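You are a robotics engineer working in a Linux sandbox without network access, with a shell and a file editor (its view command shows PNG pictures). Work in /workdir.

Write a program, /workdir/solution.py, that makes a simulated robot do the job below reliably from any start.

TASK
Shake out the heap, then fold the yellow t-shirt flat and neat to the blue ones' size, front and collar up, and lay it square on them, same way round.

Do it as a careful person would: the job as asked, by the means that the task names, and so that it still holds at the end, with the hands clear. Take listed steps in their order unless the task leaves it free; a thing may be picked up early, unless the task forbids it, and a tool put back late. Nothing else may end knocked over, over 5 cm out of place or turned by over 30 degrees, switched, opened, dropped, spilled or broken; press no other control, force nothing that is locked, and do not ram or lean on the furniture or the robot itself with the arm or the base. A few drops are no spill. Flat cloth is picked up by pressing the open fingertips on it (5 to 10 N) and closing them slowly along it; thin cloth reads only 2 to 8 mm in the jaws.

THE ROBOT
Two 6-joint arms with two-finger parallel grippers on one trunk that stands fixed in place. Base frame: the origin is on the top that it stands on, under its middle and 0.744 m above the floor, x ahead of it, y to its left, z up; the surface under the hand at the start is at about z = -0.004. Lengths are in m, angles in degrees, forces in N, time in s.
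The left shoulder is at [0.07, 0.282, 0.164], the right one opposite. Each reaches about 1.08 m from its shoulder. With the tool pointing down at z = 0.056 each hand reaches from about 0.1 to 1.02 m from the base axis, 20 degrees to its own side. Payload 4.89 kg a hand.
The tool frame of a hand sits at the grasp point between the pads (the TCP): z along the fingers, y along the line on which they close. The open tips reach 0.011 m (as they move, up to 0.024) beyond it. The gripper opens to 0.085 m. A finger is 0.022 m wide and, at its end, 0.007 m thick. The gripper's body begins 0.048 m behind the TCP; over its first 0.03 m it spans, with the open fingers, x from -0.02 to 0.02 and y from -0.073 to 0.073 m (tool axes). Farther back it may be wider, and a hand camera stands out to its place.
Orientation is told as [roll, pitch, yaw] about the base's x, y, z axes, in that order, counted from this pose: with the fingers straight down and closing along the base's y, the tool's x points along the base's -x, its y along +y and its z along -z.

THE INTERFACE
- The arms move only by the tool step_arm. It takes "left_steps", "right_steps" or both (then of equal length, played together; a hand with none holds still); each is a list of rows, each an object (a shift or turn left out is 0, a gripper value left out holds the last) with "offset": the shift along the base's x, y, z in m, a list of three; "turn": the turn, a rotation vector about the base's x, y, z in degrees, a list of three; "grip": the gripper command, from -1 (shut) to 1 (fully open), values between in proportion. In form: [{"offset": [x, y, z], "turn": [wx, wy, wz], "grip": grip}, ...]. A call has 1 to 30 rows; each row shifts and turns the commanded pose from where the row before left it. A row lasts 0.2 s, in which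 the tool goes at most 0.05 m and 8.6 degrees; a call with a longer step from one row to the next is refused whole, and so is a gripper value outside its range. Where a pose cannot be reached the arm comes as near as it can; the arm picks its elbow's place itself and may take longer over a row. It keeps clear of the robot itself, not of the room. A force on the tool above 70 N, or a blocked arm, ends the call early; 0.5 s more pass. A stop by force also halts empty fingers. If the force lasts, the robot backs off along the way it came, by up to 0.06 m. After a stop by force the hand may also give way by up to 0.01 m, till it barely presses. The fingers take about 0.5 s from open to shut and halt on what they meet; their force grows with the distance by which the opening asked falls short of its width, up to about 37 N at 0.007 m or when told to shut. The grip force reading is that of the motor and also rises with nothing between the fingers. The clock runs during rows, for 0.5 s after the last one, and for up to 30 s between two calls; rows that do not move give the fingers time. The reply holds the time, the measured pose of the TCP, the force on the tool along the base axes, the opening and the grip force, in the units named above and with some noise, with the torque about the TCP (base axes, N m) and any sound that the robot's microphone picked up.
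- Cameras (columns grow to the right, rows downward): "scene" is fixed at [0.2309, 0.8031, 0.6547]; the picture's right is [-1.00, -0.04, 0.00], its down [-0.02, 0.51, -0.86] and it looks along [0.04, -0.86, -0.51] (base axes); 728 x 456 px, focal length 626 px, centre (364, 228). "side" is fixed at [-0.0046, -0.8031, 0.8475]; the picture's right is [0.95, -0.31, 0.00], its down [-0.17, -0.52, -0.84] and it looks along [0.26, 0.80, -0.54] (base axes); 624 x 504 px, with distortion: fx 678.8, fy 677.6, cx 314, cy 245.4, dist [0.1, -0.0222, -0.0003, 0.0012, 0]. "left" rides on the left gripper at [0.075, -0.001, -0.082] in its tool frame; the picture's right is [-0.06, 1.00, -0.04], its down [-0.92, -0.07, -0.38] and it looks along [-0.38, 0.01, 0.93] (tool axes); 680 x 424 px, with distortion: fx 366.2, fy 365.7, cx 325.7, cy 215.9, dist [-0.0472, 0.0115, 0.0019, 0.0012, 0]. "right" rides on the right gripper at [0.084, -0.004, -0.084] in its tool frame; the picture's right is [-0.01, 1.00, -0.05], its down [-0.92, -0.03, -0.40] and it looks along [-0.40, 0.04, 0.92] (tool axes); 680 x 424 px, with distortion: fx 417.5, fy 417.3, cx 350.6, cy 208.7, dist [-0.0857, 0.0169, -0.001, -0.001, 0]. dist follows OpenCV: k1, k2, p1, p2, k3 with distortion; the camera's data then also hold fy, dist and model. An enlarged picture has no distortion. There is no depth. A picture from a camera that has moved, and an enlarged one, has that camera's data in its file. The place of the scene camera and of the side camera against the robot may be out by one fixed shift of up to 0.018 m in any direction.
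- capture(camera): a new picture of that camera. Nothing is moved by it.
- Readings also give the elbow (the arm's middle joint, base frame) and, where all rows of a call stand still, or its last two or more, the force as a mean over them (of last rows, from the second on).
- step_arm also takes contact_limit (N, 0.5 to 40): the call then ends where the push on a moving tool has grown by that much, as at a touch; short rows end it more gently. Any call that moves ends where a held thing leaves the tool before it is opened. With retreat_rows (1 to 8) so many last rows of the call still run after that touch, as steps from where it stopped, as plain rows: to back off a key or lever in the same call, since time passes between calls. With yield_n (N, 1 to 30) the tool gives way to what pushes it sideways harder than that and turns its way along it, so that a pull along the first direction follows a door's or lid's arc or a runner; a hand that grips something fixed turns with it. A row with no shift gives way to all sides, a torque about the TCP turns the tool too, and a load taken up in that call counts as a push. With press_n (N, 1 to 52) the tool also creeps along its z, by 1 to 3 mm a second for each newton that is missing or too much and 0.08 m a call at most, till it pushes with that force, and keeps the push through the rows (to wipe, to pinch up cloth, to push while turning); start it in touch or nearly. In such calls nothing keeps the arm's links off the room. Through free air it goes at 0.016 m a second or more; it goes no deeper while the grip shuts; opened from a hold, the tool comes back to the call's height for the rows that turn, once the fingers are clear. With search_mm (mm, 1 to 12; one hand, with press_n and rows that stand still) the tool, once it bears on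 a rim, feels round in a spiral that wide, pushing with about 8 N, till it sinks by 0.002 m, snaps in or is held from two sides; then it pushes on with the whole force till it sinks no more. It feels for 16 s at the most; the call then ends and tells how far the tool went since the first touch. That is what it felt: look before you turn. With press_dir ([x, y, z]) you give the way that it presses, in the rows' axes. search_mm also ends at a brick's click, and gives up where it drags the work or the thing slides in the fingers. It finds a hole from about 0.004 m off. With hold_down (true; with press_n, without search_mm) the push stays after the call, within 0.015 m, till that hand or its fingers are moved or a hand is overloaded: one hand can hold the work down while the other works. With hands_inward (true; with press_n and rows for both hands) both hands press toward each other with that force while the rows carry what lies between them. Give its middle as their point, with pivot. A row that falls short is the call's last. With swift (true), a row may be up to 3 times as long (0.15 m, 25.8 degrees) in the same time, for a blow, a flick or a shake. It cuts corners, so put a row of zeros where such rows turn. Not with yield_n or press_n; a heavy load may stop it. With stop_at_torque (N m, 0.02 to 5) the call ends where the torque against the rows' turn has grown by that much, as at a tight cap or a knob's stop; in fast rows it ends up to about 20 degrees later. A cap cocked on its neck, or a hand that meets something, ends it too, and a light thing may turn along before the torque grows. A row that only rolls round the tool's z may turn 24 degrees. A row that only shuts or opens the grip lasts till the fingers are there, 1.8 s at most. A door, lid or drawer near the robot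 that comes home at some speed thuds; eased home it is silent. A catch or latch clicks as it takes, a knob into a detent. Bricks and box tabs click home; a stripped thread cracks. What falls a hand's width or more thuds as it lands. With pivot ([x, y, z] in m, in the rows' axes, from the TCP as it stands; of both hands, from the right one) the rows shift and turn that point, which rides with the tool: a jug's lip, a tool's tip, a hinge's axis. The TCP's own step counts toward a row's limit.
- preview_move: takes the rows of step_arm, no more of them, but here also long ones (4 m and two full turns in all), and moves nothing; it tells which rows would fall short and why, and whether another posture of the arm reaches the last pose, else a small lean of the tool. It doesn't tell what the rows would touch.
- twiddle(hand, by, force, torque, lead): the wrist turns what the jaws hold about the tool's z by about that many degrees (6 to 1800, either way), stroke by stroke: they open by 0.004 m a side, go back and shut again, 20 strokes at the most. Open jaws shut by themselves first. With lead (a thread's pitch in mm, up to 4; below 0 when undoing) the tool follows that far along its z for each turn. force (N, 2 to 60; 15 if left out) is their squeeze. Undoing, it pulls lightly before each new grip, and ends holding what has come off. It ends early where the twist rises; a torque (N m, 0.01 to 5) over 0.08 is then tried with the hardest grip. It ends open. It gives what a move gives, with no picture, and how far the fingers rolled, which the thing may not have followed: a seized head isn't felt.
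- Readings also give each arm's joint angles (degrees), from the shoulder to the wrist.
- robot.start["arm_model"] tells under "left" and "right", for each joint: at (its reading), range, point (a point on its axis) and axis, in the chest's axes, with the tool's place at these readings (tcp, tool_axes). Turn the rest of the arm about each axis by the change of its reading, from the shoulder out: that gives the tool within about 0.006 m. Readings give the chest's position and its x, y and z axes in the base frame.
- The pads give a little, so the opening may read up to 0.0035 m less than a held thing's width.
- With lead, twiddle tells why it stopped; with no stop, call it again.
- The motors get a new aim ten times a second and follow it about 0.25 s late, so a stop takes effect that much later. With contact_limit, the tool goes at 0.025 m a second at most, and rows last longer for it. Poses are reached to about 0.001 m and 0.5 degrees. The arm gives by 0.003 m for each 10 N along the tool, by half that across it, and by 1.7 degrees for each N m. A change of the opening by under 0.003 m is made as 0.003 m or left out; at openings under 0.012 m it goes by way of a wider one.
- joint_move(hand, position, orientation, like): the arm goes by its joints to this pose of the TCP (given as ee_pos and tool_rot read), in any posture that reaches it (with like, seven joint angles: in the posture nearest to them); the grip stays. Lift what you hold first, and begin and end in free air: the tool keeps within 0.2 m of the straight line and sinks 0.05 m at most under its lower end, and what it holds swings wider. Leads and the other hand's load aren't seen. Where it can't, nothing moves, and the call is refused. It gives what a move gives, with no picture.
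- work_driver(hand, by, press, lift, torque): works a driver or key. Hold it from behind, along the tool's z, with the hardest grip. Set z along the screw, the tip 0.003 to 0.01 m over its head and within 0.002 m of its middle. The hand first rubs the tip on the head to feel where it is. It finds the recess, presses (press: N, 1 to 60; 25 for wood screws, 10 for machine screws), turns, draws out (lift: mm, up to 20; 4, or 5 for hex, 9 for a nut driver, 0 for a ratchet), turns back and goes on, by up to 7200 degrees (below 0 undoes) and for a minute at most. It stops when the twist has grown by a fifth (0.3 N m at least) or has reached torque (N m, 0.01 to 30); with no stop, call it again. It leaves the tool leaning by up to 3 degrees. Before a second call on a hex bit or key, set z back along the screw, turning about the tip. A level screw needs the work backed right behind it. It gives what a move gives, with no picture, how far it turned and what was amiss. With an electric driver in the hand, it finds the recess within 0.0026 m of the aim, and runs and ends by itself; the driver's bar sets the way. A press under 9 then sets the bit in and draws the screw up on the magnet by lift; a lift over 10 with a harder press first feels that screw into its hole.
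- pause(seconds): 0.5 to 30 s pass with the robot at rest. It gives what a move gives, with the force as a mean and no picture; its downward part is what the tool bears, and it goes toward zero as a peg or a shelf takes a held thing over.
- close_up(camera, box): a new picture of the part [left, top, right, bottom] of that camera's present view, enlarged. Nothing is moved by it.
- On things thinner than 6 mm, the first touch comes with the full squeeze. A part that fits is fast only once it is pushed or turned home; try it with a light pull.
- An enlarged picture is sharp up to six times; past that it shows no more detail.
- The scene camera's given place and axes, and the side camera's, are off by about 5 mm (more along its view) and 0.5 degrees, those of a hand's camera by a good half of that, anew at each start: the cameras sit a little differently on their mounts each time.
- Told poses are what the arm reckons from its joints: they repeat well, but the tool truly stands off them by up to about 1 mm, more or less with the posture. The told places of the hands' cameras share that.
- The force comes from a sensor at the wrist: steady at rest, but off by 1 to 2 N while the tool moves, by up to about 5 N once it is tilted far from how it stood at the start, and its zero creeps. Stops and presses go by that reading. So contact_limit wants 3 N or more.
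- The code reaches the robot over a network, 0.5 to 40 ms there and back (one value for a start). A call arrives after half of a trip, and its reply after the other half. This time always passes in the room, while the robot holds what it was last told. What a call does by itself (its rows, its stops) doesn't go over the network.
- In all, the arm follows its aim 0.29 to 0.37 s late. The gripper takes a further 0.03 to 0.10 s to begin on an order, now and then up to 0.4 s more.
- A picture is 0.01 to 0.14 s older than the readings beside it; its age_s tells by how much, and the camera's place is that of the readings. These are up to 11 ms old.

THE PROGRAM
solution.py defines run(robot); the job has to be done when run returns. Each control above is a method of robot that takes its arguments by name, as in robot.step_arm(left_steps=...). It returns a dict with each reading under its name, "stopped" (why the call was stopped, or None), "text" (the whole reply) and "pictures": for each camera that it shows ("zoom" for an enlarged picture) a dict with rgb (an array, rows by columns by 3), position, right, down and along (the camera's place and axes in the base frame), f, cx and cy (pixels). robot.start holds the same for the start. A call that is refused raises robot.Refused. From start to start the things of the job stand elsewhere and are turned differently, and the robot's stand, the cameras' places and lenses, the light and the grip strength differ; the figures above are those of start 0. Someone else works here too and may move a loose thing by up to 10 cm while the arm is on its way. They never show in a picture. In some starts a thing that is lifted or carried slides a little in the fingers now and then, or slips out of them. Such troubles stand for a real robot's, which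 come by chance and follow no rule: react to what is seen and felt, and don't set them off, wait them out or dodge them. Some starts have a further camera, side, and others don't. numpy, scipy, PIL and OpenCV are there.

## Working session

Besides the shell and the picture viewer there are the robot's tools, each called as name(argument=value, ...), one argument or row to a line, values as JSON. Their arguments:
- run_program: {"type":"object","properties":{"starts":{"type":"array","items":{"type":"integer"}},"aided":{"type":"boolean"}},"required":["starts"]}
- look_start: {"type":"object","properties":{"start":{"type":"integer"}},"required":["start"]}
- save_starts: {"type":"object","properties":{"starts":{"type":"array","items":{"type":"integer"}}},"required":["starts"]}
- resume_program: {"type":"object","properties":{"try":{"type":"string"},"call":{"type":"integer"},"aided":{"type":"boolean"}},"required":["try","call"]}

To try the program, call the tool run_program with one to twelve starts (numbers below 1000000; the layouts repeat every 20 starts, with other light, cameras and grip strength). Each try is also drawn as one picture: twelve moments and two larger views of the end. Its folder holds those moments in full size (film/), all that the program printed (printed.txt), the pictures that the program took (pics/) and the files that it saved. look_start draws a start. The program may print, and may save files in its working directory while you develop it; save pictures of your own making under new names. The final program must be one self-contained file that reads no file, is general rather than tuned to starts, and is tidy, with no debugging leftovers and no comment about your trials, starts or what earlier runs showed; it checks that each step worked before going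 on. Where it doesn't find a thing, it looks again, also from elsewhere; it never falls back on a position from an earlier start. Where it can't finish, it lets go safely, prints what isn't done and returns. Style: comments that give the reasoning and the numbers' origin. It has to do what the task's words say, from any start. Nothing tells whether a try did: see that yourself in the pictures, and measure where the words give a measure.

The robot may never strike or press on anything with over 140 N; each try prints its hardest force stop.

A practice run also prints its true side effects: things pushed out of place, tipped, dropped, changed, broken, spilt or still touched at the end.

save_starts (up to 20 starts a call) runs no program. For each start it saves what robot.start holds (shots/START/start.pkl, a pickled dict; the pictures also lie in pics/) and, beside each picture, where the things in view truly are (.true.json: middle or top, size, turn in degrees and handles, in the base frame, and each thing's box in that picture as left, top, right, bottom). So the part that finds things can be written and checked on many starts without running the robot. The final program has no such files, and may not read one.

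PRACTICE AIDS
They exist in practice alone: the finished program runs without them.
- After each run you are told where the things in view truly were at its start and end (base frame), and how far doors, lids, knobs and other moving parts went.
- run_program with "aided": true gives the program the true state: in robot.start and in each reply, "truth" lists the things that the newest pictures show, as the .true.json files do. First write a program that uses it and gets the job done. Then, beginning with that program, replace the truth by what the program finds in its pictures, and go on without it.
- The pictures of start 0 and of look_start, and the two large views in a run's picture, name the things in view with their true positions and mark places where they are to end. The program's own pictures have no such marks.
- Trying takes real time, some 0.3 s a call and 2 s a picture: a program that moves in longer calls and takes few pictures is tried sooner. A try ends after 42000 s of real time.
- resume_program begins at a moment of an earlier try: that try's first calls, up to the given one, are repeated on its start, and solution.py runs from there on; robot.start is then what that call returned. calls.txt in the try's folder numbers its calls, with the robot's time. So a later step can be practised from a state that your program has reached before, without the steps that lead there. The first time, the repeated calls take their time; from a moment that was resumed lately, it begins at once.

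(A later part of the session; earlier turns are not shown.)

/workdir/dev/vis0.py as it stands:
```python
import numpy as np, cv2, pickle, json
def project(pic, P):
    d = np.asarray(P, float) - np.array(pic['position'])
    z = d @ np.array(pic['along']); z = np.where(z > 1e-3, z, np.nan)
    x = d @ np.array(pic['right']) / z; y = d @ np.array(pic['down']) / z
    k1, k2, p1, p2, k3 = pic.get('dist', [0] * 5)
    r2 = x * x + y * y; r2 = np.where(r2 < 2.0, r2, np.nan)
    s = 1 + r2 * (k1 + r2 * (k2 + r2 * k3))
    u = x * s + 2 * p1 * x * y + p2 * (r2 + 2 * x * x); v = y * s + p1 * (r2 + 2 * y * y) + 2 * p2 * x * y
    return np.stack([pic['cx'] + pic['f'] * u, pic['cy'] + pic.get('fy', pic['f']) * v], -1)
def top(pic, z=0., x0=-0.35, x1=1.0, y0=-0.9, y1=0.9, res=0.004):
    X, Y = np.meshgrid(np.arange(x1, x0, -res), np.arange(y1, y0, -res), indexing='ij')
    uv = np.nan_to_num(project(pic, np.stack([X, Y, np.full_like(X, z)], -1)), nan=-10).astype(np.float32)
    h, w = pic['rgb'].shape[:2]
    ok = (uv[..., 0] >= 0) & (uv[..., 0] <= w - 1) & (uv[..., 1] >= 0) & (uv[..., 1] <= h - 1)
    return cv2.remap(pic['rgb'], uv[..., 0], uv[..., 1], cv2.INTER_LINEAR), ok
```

```bash
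cd /workdir && ls && ls src dev runs && wc -l src/* dev/* && cat src/00_head.py src/10_geom.py src/20_arm.py
```

```text
dev
my
pics
runs
shots
solution.py
src
start0
dev:
base0.py
base1.py
caps.py
e1.py
e2.py
e3.py
e4.py
lib.py
mont.py
proxy.py
t1.py
t2.py
t3.py
vis0.py

runs:
002_start1
003_start0
004_start13
004_start15
004_start5
004_start9
005_start0
005_start13
005_start15
005_start17
005_start19
005_start25
005_start33
005_start35
005_start45
005_start5
005_start53
005_start6
006_start1
006_start10
006_start11
006_start12
006_start14
006_start16
006_start2
006_start3
006_start4
006_start7
006_start8
006_start9

src:
00_head.py
10_geom.py
20_arm.py
30_camera.py
40_table.py
45_room.py
50_motion.py
   18 src/00_head.py
   42 src/10_geom.py
   70 src/20_arm.py
  109 src/30_camera.py
   24 src/40_table.py
   28 src/45_room.py
  128 src/50_motion.py
   65 dev/base0.py
   83 dev/base1.py
   24 dev/caps.py
   23 dev/e1.py
   54 dev/e2.py
   48 dev/e3.py
   36 dev/e4.py
   12 dev/lib.py
   13 dev/mont.py
   36 dev/proxy.py
   19 dev/t1.py
   13 dev/t2.py
   13 dev/t3.py
   16 dev/vis0.py
  874 total
"""Shake out the yellow t-shirt, fold it to the size of the blue ones and lay it on them."""
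import itertools
import math

import cv2
import numpy as np
from scipy import ndimage, optimize
from scipy.spatial.transform import Rotation

HANDS = ("left", "right")
OTHER = {"left": "right", "right": "left"}
UP = np.array([0.0, 0.0, 1.0])


class Failed(Exception):
    """A step did not work; the caller looks again and decides how to go on."""


# ---------------------------------------------------------------------------- geometry
# A pose is [x, y, z, yaw, lean_x, lean_y]: the tool points down, is turned by yaw about the
# vertical, and then its wrist leans toward the level vector (lean_x, lean_y), in degrees.
# Poses blend linearly, and the yaw is never wrapped, so the wrist stays inside its range.

def unit(v):
    v = np.asarray(v, float)
    return v / np.maximum(np.linalg.norm(v, axis=-1, keepdims=True), 1e-9)


def perp(v):
    """The level vector v, turned a quarter to the left."""
    return np.stack([-v[..., 1], v[..., 0]], -1)


def heading(v):
    return math.degrees(math.atan2(v[1], v[0]))


def direction(degrees):
    a = np.radians(degrees)
    return np.stack([np.cos(a), np.sin(a)], -1)


def wrap(degrees, period=360.0):
    return (degrees + period / 2) % period - period / 2


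def pose(xy, z, yaw=0.0, lean=(0.0, 0.0)):
    return np.array([xy[0], xy[1], z, yaw, lean[0], lean[1]], float)


def tool_axes(poses):
    """The tool's x, y and z axes as the columns of a matrix, for each pose."""
    p = np.atleast_2d(poses)
    zero = np.zeros(len(p))
    lean = Rotation.from_rotvec(np.stack([-p[:, 5], p[:, 4], zero], 1), degrees=True)
    yaw = Rotation.from_rotvec(np.stack([zero, zero, p[:, 3]], 1), degrees=True)
    axes = (lean * yaw).as_matrix() * [-1.0, 1.0, -1.0]
    return axes if np.ndim(poses) > 1 else axes[0]


# ---------------------------------------------------------------------------- the robot's body
# Link lengths are those of robot.start["arm_model"]; the two arms mirror each other.
SIDE = {"left": 1.0, "right": -1.0}
BASE = {"left": np.array([0.06, 0.42, 0.164]), "right": np.array([0.06, -0.42, 0.164])}
UPPER_ARM, FOREARM, WRIST, HAND_LENGTH = 0.425, 0.392, 0.1, 0.242
INSET_UPPER, INSET_FORE, INSET_WRIST = 0.138, 0.007, 0.134  # links' offsets toward the middle
FULL_OPEN = 0.085

# Each arm is a chain of balls: base, shoulder, upper arm, elbow, forearm, wrist, hand, the
# fingers' links, the camera and the cable box. The radii are the housings' half widths.
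BALL_RADII = np.array([0.075, 0.066] + [0.066] * 2 + [0.055] * 5 + [0.062] * 3 + [0.044] * 5
                      + [0.046] * 6 + [0.043] * 3 + [0.026] * 2 + [0.026, 0.024])
ROOT, MOVING, FRONT = slice(0, 7), slice(4, None), slice(17, None)
# The camera mast between the arms: foot, bracket, and a pole that leans back by 13 degrees.
MAST = np.array([[0, 0, 0.03], [0.05, 0, 0.1], [-0.01, 0, 0.1], [-0.07, 0, 0.1]]
                + [[-0.23 * (z - 0.1), 0, z] for z in np.arange(0.16, 0.9, 0.06)])
MAST_RADII = np.array([0.055] + [0.036] * 3 + [0.028] * (len(MAST) - 4))


def tip_reach(opening):
    """How far the fingertips stand beyond the TCP: 11 mm open and 24 mm shut, along the arc
    of the fingers' 57 mm links."""
    return math.sqrt(0.0571 ** 2 - (opening / 2 - 0.0054) ** 2) - 0.0324


def arm_balls(hand, poses):
    """Inverse kinematics, elbow up. Gives the balls' centres for each pose, and the slack to the
    arm's reach and joint ranges in m (2 mm count for a degree); below 0 it can't be reached."""
    poses = np.atleast_2d(poses)
    axes, tcp = tool_axes(poses), poses[:, :3]
    tool_x, tool_y, tool_z = axes[..., 0], axes[..., 1], axes[..., 2]
    base, side = BASE[hand], SIDE[hand]
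    wrist3 = tcp - HAND_LENGTH * tool_z
    away = wrist3[:, :2] - base[:2]
    radius = np.maximum(np.linalg.norm(away, axis=1), INSET_WRIST)
    swing = np.arctan2(away[:, 1], away[:, 0]) + side * np.arcsin(INSET_WRIST / radius)
    ahead = np.stack([np.cos(swing), np.sin(swing), 0 * swing], 1)
    left = np.cross(UP, ahead)
    inward = -side * left
    wrist_axis = unit(np.cross(tool_z, left))
    wrist2 = wrist3 - WRIST * wrist_axis
    out, up = ((wrist2 - base) * ahead).sum(1), wrist2[:, 2] - base[2]
    span = np.hypot(out, up)
    cosine = (UPPER_ARM ** 2 + span ** 2 - FOREARM ** 2) / (2 * UPPER_ARM * span)
    lift = np.arctan2(out, up) - np.arccos(np.clip(cosine, -1, 1))
    elbow = base + UPPER_ARM * (np.sin(lift)[:, None] * ahead + np.cos(lift)[:, None] * UP)
    wrist1 = wrist2 - INSET_WRIST * inward
    roll = np.degrees(np.arctan2((tool_y * wrist_axis).sum(1) * -1, (tool_x * wrist_axis).sum(1) * -1))
    plain_roll = poses[:, 3] - np.degrees(swing)
    roll = plain_roll + wrap(roll - plain_roll)
    slack = np.min([0.795 - span, span - 0.15, radius - 0.17, (166 - np.abs(roll)) * 0.002,
                    (0.9 - np.abs((tool_z * left).sum(1))) * 0.2], axis=0)
    balls = [base - 0.11 * UP + 0 * tcp, base + 0 * tcp, base + 0.08 * inward, base + 0.145 * inward]
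    balls += [base + (elbow - base) * t + INSET_UPPER * inward for t in np.arange(1, 6) / 6]
    balls += [elbow + d * inward for d in (0.145, 0.08, 0.02)]
    balls += [elbow + (wrist1 - elbow) * t + INSET_FORE * inward for t in np.arange(1, 6) / 6]
    balls += [wrist1 + d * inward for d in (-0.01, 0.06)]
    balls += [wrist2 + d * wrist_axis for d in (-0.015, 0.04)]
    balls += [wrist3 + d * tool_z for d in (-0.015, 0.035, 0.08, 0.12, 0.16)]
    balls += [tcp - 0.05 * tool_z + d * tool_y for d in (-0.04, 0.04)]
    balls += [tcp - 0.098 * tool_z + 0.086 * tool_x, tcp - 0.11 * tool_z - 0.045 * tool_x]
    return np.stack(balls, 1), slack


def ball_gap(a, a_radii, b, b_radii):
    """The smallest gap between two sets of balls, for each pose."""
    square = (a * a).sum(-1)[..., :, None] + (b * b).sum(-1)[..., None, :] - 2 * a @ np.swapaxes(b, -1, -2)
    return (np.sqrt(np.maximum(square, 0)) - a_radii[:, None] - b_radii).min((-1, -2))
```

```bash
cd /workdir && cat src/30_camera.py src/40_table.py src/45_room.py src/50_motion.py
```

```text
# ---------------------------------------------------------------------------- pictures
# Pictures are redrawn as maps of a level plane: rows run along x and columns along y.
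CELL = 0.002
MAP_ORIGIN = np.array([-0.3, -0.95])
MAP_XY = np.stack(np.meshgrid(np.arange(650), np.arange(950), indexing="ij"), -1) * CELL + MAP_ORIGIN
MAP_XY = MAP_XY.astype(np.float32)


def to_cells(xy):
    """Base-frame points as (column, row) of a map, the order that OpenCV draws in."""
    return ((np.asarray(xy) - MAP_ORIGIN) / CELL)[..., ::-1]


def from_cells(cells):
    return np.asarray(cells, float)[..., ::-1] * CELL + MAP_ORIGIN


def sample(image, xy):
    cells = to_cells(xy)
    return ndimage.map_coordinates(image, [np.atleast_1d(cells[..., 1]), np.atleast_1d(cells[..., 0])],
                                   order=1, mode="nearest", output=float)


def blur(image, cells):
    return cv2.GaussianBlur(np.asarray(image, np.float32), (0, 0), cells)


def grow(mask, cells):
    """The mask widened by so many cells, or narrowed if they are below 0."""
    disc = cv2.getStructuringElement(cv2.MORPH_ELLIPSE, (2 * abs(cells) + 1,) * 2)
    return (cv2.dilate if cells > 0 else cv2.erode)(mask.astype(np.uint8), disc) > 0


def polygon_mask(xy):
    mask = np.zeros(MAP_XY.shape[:2], np.uint8)
    return cv2.fillPoly(mask, [np.round(to_cells(xy)).astype(np.int32)], 1) > 0


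def largest_part(mask):
    count, labels, stats, _ = cv2.connectedComponentsWithStats(mask.astype(np.uint8))
    return labels == 1 + np.argmax(stats[1:, cv2.CC_STAT_AREA]) if count > 1 else mask


def outline(mask):
    contours, _ = cv2.findContours(mask.astype(np.uint8), cv2.RETR_EXTERNAL, cv2.CHAIN_APPROX_NONE)
    return from_cells(max(contours, key=cv2.contourArea)[:, 0])


def depth_inside(mask):
    """The distance to the mask's rim in m: above 0 inside it and below 0 outside."""
    inner, outer = (cv2.distanceTransform(m.astype(np.uint8), cv2.DIST_L2, 5) for m in (mask, ~mask))
    return (inner - outer) * CELL


def project(picture, points):
    """Pixels of base-frame points, by OpenCV's lens model; far off the picture if out of sight."""
    d = np.asarray(points, np.float32) - np.float32(picture["position"])
    depth = np.maximum(d @ np.float32(picture["along"]), 1e-4)
    x, y = d @ np.float32(picture["right"]) / depth, d @ np.float32(picture["down"]) / depth
    k1, k2, p1, p2, k3 = (float(k) for k in picture.get("dist", [0] * 5))
    r2 = np.minimum(x * x + y * y, 2.0)
    scale = 1 + r2 * (k1 + r2 * (k2 + r2 * k3)) + 2 * np.clip(p1 * y + p2 * x, -0.1, 0.1)
    return np.stack([picture["cx"] + picture["f"] * (x * scale + p2 * r2),
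                     picture["cy"] + picture.get("fy", picture["f"]) * (y * scale + p1 * r2)], -1)


def hidden_by_robot(picture, hand, poses):
    """The pixels of a hand camera's picture that the open fingers, the arms or the mast cover."""
    hidden = np.zeros(picture["rgb"].shape[:2], np.uint8)
    axes = tool_axes(poses[hand])
    for side in (-1, 1):
        # Tool-frame corners of a pad and of the link behind it, with 1 to 2 mm to spare.
        pad = [[x, side * y, z] for x in (-0.0125, 0.0125) for y, z in
               ((0.041, 0.0125), (0.051, 0.0125), (0.06, -0.008), (0.062, -0.03), (0.041, -0.03))]
        link = [[x, side * y, z] for x in (-0.018, 0.018) for y, z in
                ((0.041, -0.024), (0.06, -0.022), (0.075, -0.035), (0.075, -0.06), (0.04, -0.06))]
        for part in (pad, link):
            pixels = project(picture, poses[hand][:3] + np.array(part) @ axes.T)
            cv2.fillConvexPoly(hidden, cv2.convexHull(np.clip(pixels, -3000, 3000).astype(np.int32)), 1)
    ball_sets = [(MAST, MAST_RADII), (arm_balls(OTHER[hand], poses[OTHER[hand]])[0][0], BALL_RADII),
                 (arm_balls(hand, poses[hand])[0][0][:12], BALL_RADII[:12])]
    rim = unit(np.array([d for d in itertools.product((-1, 0, 1), repeat=3) if any(d)]))
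    for centres, radii in ball_sets:
        for centre, radius in zip(centres, radii):
            if (centre - picture["position"]) @ picture["along"] > 1.5 * radius:
                pixels = project(picture, centre + 1.25 * radius * rim)
                cv2.fillConvexPoly(hidden, cv2.convexHull(np.clip(pixels, -3000, 3000).astype(np.int32)), 1)
    return hidden > 0


class View:
    """A hand camera's picture, redrawn on the level plane at a given height."""

    def __init__(self, picture, hand, poses, height):
        self.picture, self.hand, self.poses = picture, hand, poses
        self.eye = np.array(picture["position"], float)
        points = np.dstack([MAP_XY, np.full(MAP_XY.shape[:2], height, np.float32)])
        pixels = project(picture, points).astype(np.float32)
        free = (~hidden_by_robot(picture, hand, poses)).astype(np.uint8)
        self.seen = grow(cv2.remap(free, pixels, None, cv2.INTER_NEAREST) > 0, -2)
        self.rgb = cv2.remap(picture["rgb"], pixels, None, cv2.INTER_LINEAR, borderMode=cv2.BORDER_REPLICATE)

    def colours(self):
        """Brightness, redness and warmth. They are logarithms, so shade and exposure hardly
        change the last two; the added 10 keeps the grain in dark pixels small."""
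        red, green, blue = np.moveaxis(np.log(self.rgb.astype(np.float32) + 10), -1, 0)
        return np.dstack([(red + green) / 2, red - green, (red + green) / 2 - blue])


# ---------------------------------------------------------------------------- the table

def find_table_edge(views, headings):
    """The straight line where the warm wood ends against the pale wall or floor, with its outward
    normal at one of these headings: (normal, distance from the origin, length seen)."""
    points, slopes = [], []
    for view in views:
        slope = -np.dstack(np.gradient(blur(view.colours()[..., 2], 2.0)))
        size = np.linalg.norm(slope, axis=-1)
        steep = (size > 0.015) & grow(view.seen, -4)  # grain and shadows stay under this
        steep &= np.linalg.norm(MAP_XY - view.eye[:2], axis=-1) < 1.5 * view.eye[2]
        points.append(MAP_XY[steep])
        slopes.append(slope[steep] / np.maximum(size[steep], 0.05)[:, None])
    points, slopes = np.concatenate(points), np.concatenate(slopes)
    best = (None, 0.0, 0.0)
    for normal in direction(np.asarray(headings, float)):
        facing = unit(slopes) @ normal > 0.95
        votes, steps = np.histogram(points[facing] @ normal, 650, (-0.1, 1.2), weights=slopes[facing] @ normal)
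        votes = ndimage.gaussian_filter1d(votes, 1.5) * CELL
        if votes.max() > best[2]:
            best = (normal, steps[votes.argmax()] + 0.001, votes.max())
    return best


class Room:
    """What is known of the surroundings, and how far the arms stay from them."""

    def __init__(self, wall_normal, wall_distance):
        self.wall_normal, self.wall_distance = wall_normal, wall_distance
        self.table_z = 0.0
        self.edges = []  # the table's other edges, as (outward normal, distance)
        self.pile = None

    def arm_clearance(self, hand, poses):
        """The balls of one arm, and its least gap to the room, the mast, itself or its limits."""
        balls, slack = arm_balls(hand, poses)
        moving, radii = balls[:, MOVING], BALL_RADII[MOVING]
        # A framed board hangs on the wall from about 0.35 m up and stands out by 2 cm.
        wall = self.wall_distance - moving[..., :2] @ self.wall_normal - 0.02 * (moving[..., 2] > 0.3)
        gaps = [slack, (wall - radii).min(1) - 0.005,
                (moving[..., 2] - radii).min(1) - self.table_z,
                ball_gap(moving, radii, MAST, MAST_RADII) - 0.01,
                ball_gap(balls[:, FRONT], BALL_RADII[FRONT], balls[:, ROOT], BALL_RADII[ROOT]) - 0.005]
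        return balls, np.min(gaps, axis=0)

    def clearance(self, paths):
        """The least gap at each moment of both hands' paths; a path of one pose holds still."""
        (left, left_gap), (right, right_gap) = (self.arm_clearance(h, paths[h]) for h in HANDS)
        between = ball_gap(left, BALL_RADII, right, BALL_RADII) - 0.015
        return np.minimum(np.minimum(left_gap, right_gap), between)


# ---------------------------------------------------------------------------- moving
# Both hands' poses go together as a "stance", an array of 2 by 6, left first.
PLAIN_ROW = (0.048, 8.3)  # m and degrees a row, just inside step_arm's limits
TRAVEL_ROW = (0.1, 20.0)  # in swift calls
GIVE = 0.00033  # m that the arm yields for each N along the tool


def grip_for(opening):
    return float(np.clip(2 * opening / FULL_OPEN - 1, -1, 1))


def blend(stances, row=PLAIN_ROW):
    """The stances after each row on the straight ways from one given stance to the next."""
    out = []
    for a, b in zip(stances[:-1], stances[1:]):
        change = np.asarray(b) - a
        rows = max(np.linalg.norm(change[..., :3], axis=-1).max() / row[0],
                   np.linalg.norm(change[..., 3:], axis=-1).max() * 1.15 / row[1])
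        count = max(1, math.ceil(rows - 1e-6))
        out += [a + change * k / count for k in range(1, count + 1)]
    return np.array(out)


def by_hand(stances):
    return {hand: np.asarray(stances)[..., i, :] for i, hand in enumerate(HANDS)}


class Arms:
    """Drives both arms and keeps track of the stance that they were told to take."""

    def __init__(self, robot):
        self.robot, self.reading = robot, robot.start
        self.stance = np.zeros((2, 6))
        self.stance = self.measured()
        self.cameras = {}  # each camera's place and the middle of its free view, in the tool frame
        for hand, now in by_hand(self.stance).items():
            picture, axes = robot.start["pictures"][hand], tool_axes(now)
            # The fingers cover the picture's lower corners, so aim a little above its middle.
            middle = unit(np.array(picture["along"]) - 0.1 * np.array(picture["down"]))
            self.cameras[hand] = (picture["position"] - now[:3]) @ axes, middle @ axes

    def measured(self):
        stance = []
        for hand, told in by_hand(self.stance).items():
            turned = Rotation.from_euler("xyz", self.reading[hand + "_tool_rot"], degrees=True)
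            wrist = turned.apply(UP)
            lean = unit(wrist[:2]) * math.degrees(math.acos(min(1.0, wrist[2])))
            upright = Rotation.from_rotvec([lean[1], -lean[0], 0], degrees=True) * turned
            yaw = told[3] + wrap(upright.as_rotvec(degrees=True)[2] - told[3])
            stance.append([*self.reading[hand + "_ee_pos"], yaw, *lean])
        return np.array(stance)

    def force(self, hand):
        return np.array(self.reading[hand + "_ft_force"], float)

    def opening(self, hand):
        return self.reading[hand + "_opening"]

    def rows(self, stances):
        rows = {}
        for hand, path in by_hand([self.stance, *stances]).items():
            axes = tool_axes(path)
            turns = Rotation.from_matrix(axes[1:] @ axes[:-1].transpose(0, 2, 1)).as_rotvec(degrees=True)
            rows[hand + "_steps"] = [{"offset": offset.tolist(), "turn": turn.tolist()}
                                     for offset, turn in zip(np.diff(path[:, :3], axis=0), turns)]
        return rows

    def play(self, stances, openings=None, hands=HANDS, **options):
        """One row for each stance. Raises Failed if the arms were stopped or fell short."""
        for first in range(0, len(stances), 30):
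            part = stances[first:first + 30]
            rows = self.rows(part)
            for hand, opening in (openings or {}).items():
                rows[hand + "_steps"][0]["grip"] = grip_for(opening)
            self.reading = self.robot.step_arm(**{h + "_steps": rows[h + "_steps"] for h in hands}, **options)
            self.stance = np.array(part[-1])
            short = "out of reach" in self.reading["text"]
            if self.reading["stopped"] or short:
                self.stance = self.measured()
                if short or "contact_limit" not in options:
                    raise Failed(self.reading["stopped"] or "a pose was out of reach")
                return

    def view(self, hand, height):
        picture = self.robot.capture(camera=hand)["pictures"][hand]
        return View(picture, hand, by_hand(self.measured()), height)

    def look_pose(self, hand, eye, target, yaw):
        """The pose that puts the hand's camera at eye, with target in the middle of its free view."""
        place, middle = self.cameras[hand]
        wanted = unit(np.append(target, 0.0) - eye)
        result = pose((0, 0), 0, yaw)
        for _ in range(6):
            miss = np.degrees(np.cross(tool_axes(result) @ middle, wanted))
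            result[4:] += [miss[1], -miss[0]]
        result[:3] = eye - tool_axes(result) @ place
        return result


def find_route(room, start, goal, floor):
    """Stances that lead from start to goal clear of everything. A hand that changes its place
    crosses over with its TCP at the height floor or above."""
    def raised(stance):
        stance = np.array(stance)
        stance[travels, 2] = np.maximum(stance[travels, 2], floor)
        return stance

    def detours():
        yield []
        yield [np.array([first[0], last[1]])]
        yield [np.array([last[0], first[1]])]
        random = np.random.default_rng(0)
        for spread in np.linspace(0.3, 1.5, 150):
            vias = [first + (last - first) * share[:, None] for share in np.sort(random.random((2, 2)), axis=0)]
            shift = random.normal(size=(2, 6)) * [0.08, 0.08, 0.08, 15, 5, 5] * spread
            yield [raised(via + shift * travels[:, None]) for via in vias]

    travels = np.abs(goal - start)[:, [0, 1, 3]].max(1) > 0.005
    first, last = raised(start), raised(goal)
    needed = min(0.008, room.clearance(by_hand([start, goal])).min() - 0.003)
    for vias in detours():
        route = [start, first, *vias, last, goal]
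        route = [b for a, b in zip([start + 1, *route], route) if np.abs(b - a).max() > 1e-6]
        if len(route) == 1 or room.clearance(by_hand(blend(route, (0.03, 10.0)))).min() >= needed:
            return route
    raise Failed("the arms have no free way to their next place")
```

```bash
cd /workdir && cat dev/proxy.py dev/lib.py dev/caps.py dev/e4.py dev/e3.py
```

```text
import os, pickle, time
def start_no(): return int(os.getcwd().split('start')[-1].split('_')[0])
class Proxy:
    def __init__(s, r):
        s.r = r; s.start = r.start; s.Refused = r.Refused; s.t0 = time.time(); s.n = 0; s.f = open('log.txt', 'w'); s.last = r.start; s.tag = ''
        s.truth = {}; s.note(r.start)
        pickle.dump(r.start, open('start.pkl', 'wb'))
    def note(s, r):
        tr = r.get('truth') or []
        for t in tr:
            if 'yellow' in t['name']: s.truth['shirt'] = t
        bl = sorted([t for t in tr if 'blue' in t['name']], key=lambda t: -t['top_z'])
        if bl: s.truth['pile'] = bl[0]
    def log(s, *a): print(f'[{time.time()-s.t0:5.0f} {s.last["time_s"]:6.1f} #{s.n}]', *a, flush=True, file=s.f)
    def step_arm(s, **kw):
        r = s.last = s.r.step_arm(**kw); s.n += 1
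        n = len(kw.get('left_steps') or kw.get('right_steps'))
        extra = [l for l in r['text'].split('\n') if not l.startswith(('time_s', 'left_', 'right_', 'chest', 'left joints', 'right joints'))]
        s.log(f'  {n}r', *[f'{k}={v}' for k, v in kw.items() if 'steps' not in k], *[f"{h[0]}:{r[h+'_ee_pos']} F{r[h+'_ft_force']} o{r[h+'_opening']*1000:.1f}".replace(', ', ',') for h in HANDS], *extra)
        return r
    def preview_move(s, **kw):
        s.n += 1; return s.r.preview_move(**kw)
    def pause(s, **kw):
        s.n += 1; s.last = s.r.pause(**kw); return s.last
    def capture(s, camera):
        r = s.r.capture(camera=camera); s.n += 1; s.note(r)
        with open(f'cap_{s.n:03d}_{camera}_{s.tag}.pkl', 'wb') as f: pickle.dump({'pic': r['pictures'][camera], 'truth': r.get('truth'), 'last': {k: v for k, v in s.last.items() if k != 'pictures'}}, f)
        t = s.truth.get('shirt')
        s.log('  cap', camera, s.tag, *([t['own_corners'], t['neck'], t['lies_open'], t['top_z']] if t and r.get('truth') else []))
        return r
    def snap(s, tag, *cams):
        old, s.tag = s.tag, tag
        for c in cams or ('scene', 'side'):
            if c in s.start['pictures'] or c in HANDS or not s.start['pictures']: s.capture(c)
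        s.tag = old
import glob, pickle, json, sys, time, os
for _f in sorted(glob.glob('/workdir/src/*.py')):
    exec(compile(open(_f).read(), _f, 'exec'))
sys.path.insert(0,'/workdir/dev')
from caps import grid
np.set_printoptions(precision=3, suppress=True, linewidth=200)
def pose_from(p, rpy):
    R = Rotation.from_euler('xyz', rpy, degrees=True); z = R.apply(UP)
    lean = unit(z[:2]) * math.degrees(math.acos(min(1, z[2])))
    rest = Rotation.from_rotvec([-lean[1], lean[0], 0], degrees=True).inv() * R
    return pose(p, p[2], rest.as_rotvec(degrees=True)[2], lean)
def poses_of(r): return {h: pose_from(r[h+'_ee_pos'], r[h+'_tool_rot']) for h in HANDS}
import sys, glob, pickle, re, numpy as np, cv2
sys.path.insert(0,'/workdir/dev')
from vis0 import project
def tile(f, w, marks=True):
    d=pickle.load(open(f,'rb')); im=d['pic']['rgb'].copy()
    if marks:
      for t in d.get('truth') or []:
        if 'own_corners' in t:
            for p,c in zip(t['own_corners']+[t['neck']],[(255,0,0),(255,0,255),(0,255,0),(0,255,255),(0,0,255)]):
                uv=project(d['pic'],p)
                if np.isfinite(uv).all(): cv2.circle(im,tuple(int(v) for v in uv),4,c,1)
    im=cv2.resize(im,(w,int(w*im.shape[0]/im.shape[1])),interpolation=cv2.INTER_AREA if w<im.shape[1] else cv2.INTER_CUBIC)
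    h=int(w*0.624); out=np.zeros((h,w,3),np.uint8)
    if im.shape[0]>h+2: im=cv2.resize(im,(int(w*h/im.shape[0]),h))
    out[:im.shape[0],:im.shape[1]]=im[:h]
    cv2.putText(out,re.sub(r'.*runs/|\.pkl|cap_','',f),(3,14),0,0.5,(255,0,0),1)
    return out
def grid(T,cols,out='my/m.png'):
    h=max(t.shape[0] for t in T); w=max(t.shape[1] for t in T)
    T=[np.pad(t,((0,h-t.shape[0]),(0,w-t.shape[1]),(0,0))) for t in T]
    while len(T)%cols: T.append(np.zeros_like(T[0]))
    cv2.imwrite(out,np.vstack([np.hstack(T[i:i+cols]) for i in range(0,len(T),cols)])[...,::-1])
if __name__=='__main__':
    grid([tile(f,int(sys.argv[2])) for f in sys.argv[3:]],int(sys.argv[1]))
def run(robot):
    robot = Proxy(robot); arms = Arms(robot)
    vs = [View(robot.start['pictures'][h], h, by_hand(arms.stance), 0.0) for h in HANDS]
    n, d, _ = find_table_edge(vs, np.arange(-50, 50, 0.5)); room = Room(n, d)
    def travel(goal, floor=0.2):
        route = find_route(room, arms.stance, goal, floor); robot.log('route', len(route))
        arms.play(blend(np.repeat(route, 2, 0)[1:-1], TRAVEL_ROW), swift=True)
    def look(targets):
        opts = []
        for h, t in zip(HANDS, targets):
            t = np.array(t); c = []
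            for z in (0.7, 0.62, 0.54):
                for dx, dy in itertools.product((-0.2, -0.1, 0, 0.1, 0.2), repeat=2):
                    eye = np.array([t[0] + dx, t[1] + dy, z])
                    c.append((math.hypot(dx, dy) + 0.7 - z, arms.look_pose(h, eye, t, heading(n))))
            c.sort(key=lambda a: a[0]); P = np.array([a[1] for a in c])
            opts.append(P[room.arm_clearance(h, P)[1] > 0.015][0])
        travel(np.array(opts)); robot.snap('survey', 'left', 'right')
    def onwall(y, back): return [(d - back - n[1] * y) / n[0], y]
    look([onwall(0.3, 0.27), onwall(-0.3, 0.3)])
    look([[0.12, 0.2], [0.15, -0.2]])
    look([onwall(0.45, 0.27), onwall(0.0, 0.3)])
    rng = np.random.default_rng(start_no()); out = []
    for home in ([[0.35, 0.2, 0.15, 0, 0, 0], [0.38, -0.1, 0.15, 0, 0, 0]], [[0.33, 0.2, 0.4, 0, 0, 0], [0.38, -0.1, 0.4, 0, 0, 0]]):
        travel(np.array(home, float))
        k = 0; t0 = time.time()
        while k < 60 and time.time() - t0 < 60:
            g = arms.stance + rng.normal(size=(2, 6)) * [0.15, 0.2, 0.12, 70, 15, 15]
            if k % 2: i = rng.integers(2); g[i] = arms.stance[i]
            if g[:, 2].min() < 0.02: continue
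            path = blend([arms.stance, g], (0.02, 8))
            c = Room(n, 9).clearance(by_hand(path))
            if len(path) > 30 or not -0.05 < c.min() < 0.03: continue
            r = robot.preview_move(**arms.rows(path)); k += 1
            out.append((arms.stance.copy(), path, {a: b for a, b in r.items() if a != 'pictures'}))
    pickle.dump(out, open('prev.pkl', 'wb')); robot.log('done', len(out))
def run(robot):
    b = Bot(robot); st = start_no()
    exp = {5: 'ss', 25: 'sh', 45: 'top', 13: 'ss', 33: 'sh', 53: 'top', 15: 'ss', 35: 'sh', 0: 'ss', 6: 'sh', 17: 'top', 19: 'ss'}[st]
    c = np.array(b.T['centre']); oc = np.array(b.T['own_corners'])
    LOOK = {'left': ([0.46, 0.3, 0.46], [0, 24, 0], 0.085), 'right': ([0.46, -0.1, 0.46], [0, 24, 0], 0.085)}
    b.go(LOOK); b.snap('left', 'right', name='survey')
    b.touch('left', [0.45, 0.35]); zt = b.zt
    def pinch(tg, w=0.05, hz=0.08):
        z = zt + reach(w) + 0.001
        b.go({h: (V(p, z + hz), [0, 0, yaw], w) for h, (p, yaw) in tg.items()}, {'step': 0.04, **{h: (V(p, z + 0.01),) for h, (p, yaw) in tg.items()}},
             {h: (V(p, z),) for h, (p, yaw) in tg.items()}, swift=True); b.brief('down')
        b.snap(*tg, name='down')
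        b.go({h: (None, None, 0) for h in tg}); b.brief('shut')
        b.snap(*tg, name='shut')
    def stretch(w0, mid, z):
        for w in np.arange(w0, 0.62, 0.015):
            b.go({'left': (V(mid, z) + [0, w / 2, 0],), 'right': (V(mid, z) - [0, w / 2, 0],)}); b.brief(f'w {w:.3f}')
            if b.F('right')[1] - b.F('left')[1] > 5: return w
        return w
    def lay(w, y, L, x0, x1):
        sg = np.sign(x1 - x0); RL, RR = b.cmd['left'][1], b.cmd['right'][1]
        def W(x, z, tilt, **k): return {'left': ([x, y + w / 2, z], turn([0, sg, 0], tilt) @ RL), 'right': ([x, y - w / 2, z], turn([0, sg, 0], tilt) @ RR), **k}
        x = b.cmd['left'][0][0]; z = b.cmd['left'][0][2]
        b.go(*[W(x, z + 0.08, 0), W(x, z, 0)] * 2, swift=True); b.snap('scene', 'side', name='shaken')
        b.go(W(x0, L + 0.03, 0), W(x1, zt + 0.035, 35)); b.brief('laid'); b.snap('scene', 'side', name='laid')
        b.go({h: (None, None, 0.03) for h in HANDS}, W(x1 + sg * 0.03, zt + 0.08, 30))
    if exp == 'top':
        b.go({'left': (V(c, 0.16), [0, 0, 0], 0.04)}, {'left': (V(c, 0.08),), 'step': 0.03}, {}, {'left': (None, None, 0)}); b.brief('shut')
        b.go({'left': (V(c, 0.3),)}, {'left': ([0.42, 0.1, 0.33],)}, {'left': ([0.42, 0.45, 0.04], turn([-1, 0, 0], 30) @ R0)}, {'left': (None, None, 0.05)}, {'left': ([0.42, 0.47, 0.14],)})
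        b.go(LOOK, swift=True); b.snap('left', 'right', name='top')
        c = np.array(b.T['centre']); oc = np.array(b.T['own_corners'])
    pinch({'left': (oc[3] + 0.012 * unit(V(c - oc[3])), 0)}, hz=0.12)
    b.go({'left': (V(oc[3], 0.2),)}, {'left': ([0.42, 0.1, 0.56],), 'right': ([0.46, -0.25, 0.46],)}, {'left': ([0.42, 0.02, 0.53],)}, swift=True); b.snap('scene', 'side', name='hang')
    b.go({'left': ([0.42, 0.54, 0.04],)})
    b.go({'right': ([0.48, 0.1, 0.36],)}, swift=True); b.snap('right', name='line')
    c = np.array(b.T['centre']); oc = np.array(b.T['own_corners']); k = 2 if exp == 'ss' else 1
    pinch({'right': (oc[k] + 0.01 * unit(V(c - oc[k])), 0)})
    b.go({'left': ([0.42, 0.46, 0.48], [0, 0, 90]), 'right': ([0.42, 0.02, 0.48], [0, 0, -90])}, swift=True, step=0.08, deg=16)
    w = stretch(0.46, [0.42, 0.24], 0.48)
    lay(w, 0.24, 0.38 if exp == 'ss' else 0.28, 0.22, 0.62 if exp == 'ss' else 0.56)
    b.go(LOOK, swift=True); b.snap('left', 'right', name='lay1')
    c = np.array(b.T['centre']); oc = np.array(b.T['own_corners'])
    pl, pr = sorted(oc[:2], key=lambda p: -p[1])
    pinch({'left': (pl + 0.015 * unit(V(c - pl)), 45), 'right': (pr + 0.015 * unit(V(c - pr)), -45)})
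    b.go({'left': ([0.42, 0.36, 0.48], [0, 0, 90]), 'right': ([0.42, 0.12, 0.48], [0, 0, -90])}, swift=True, step=0.08, deg=16)
    w = stretch(0.255, [0.42, 0.24], 0.48)
    lay(w, 0.24, 0.42, 0.2, 0.64)
    b.go(LOOK, swift=True); b.snap('left', 'right', name='lay2')
```

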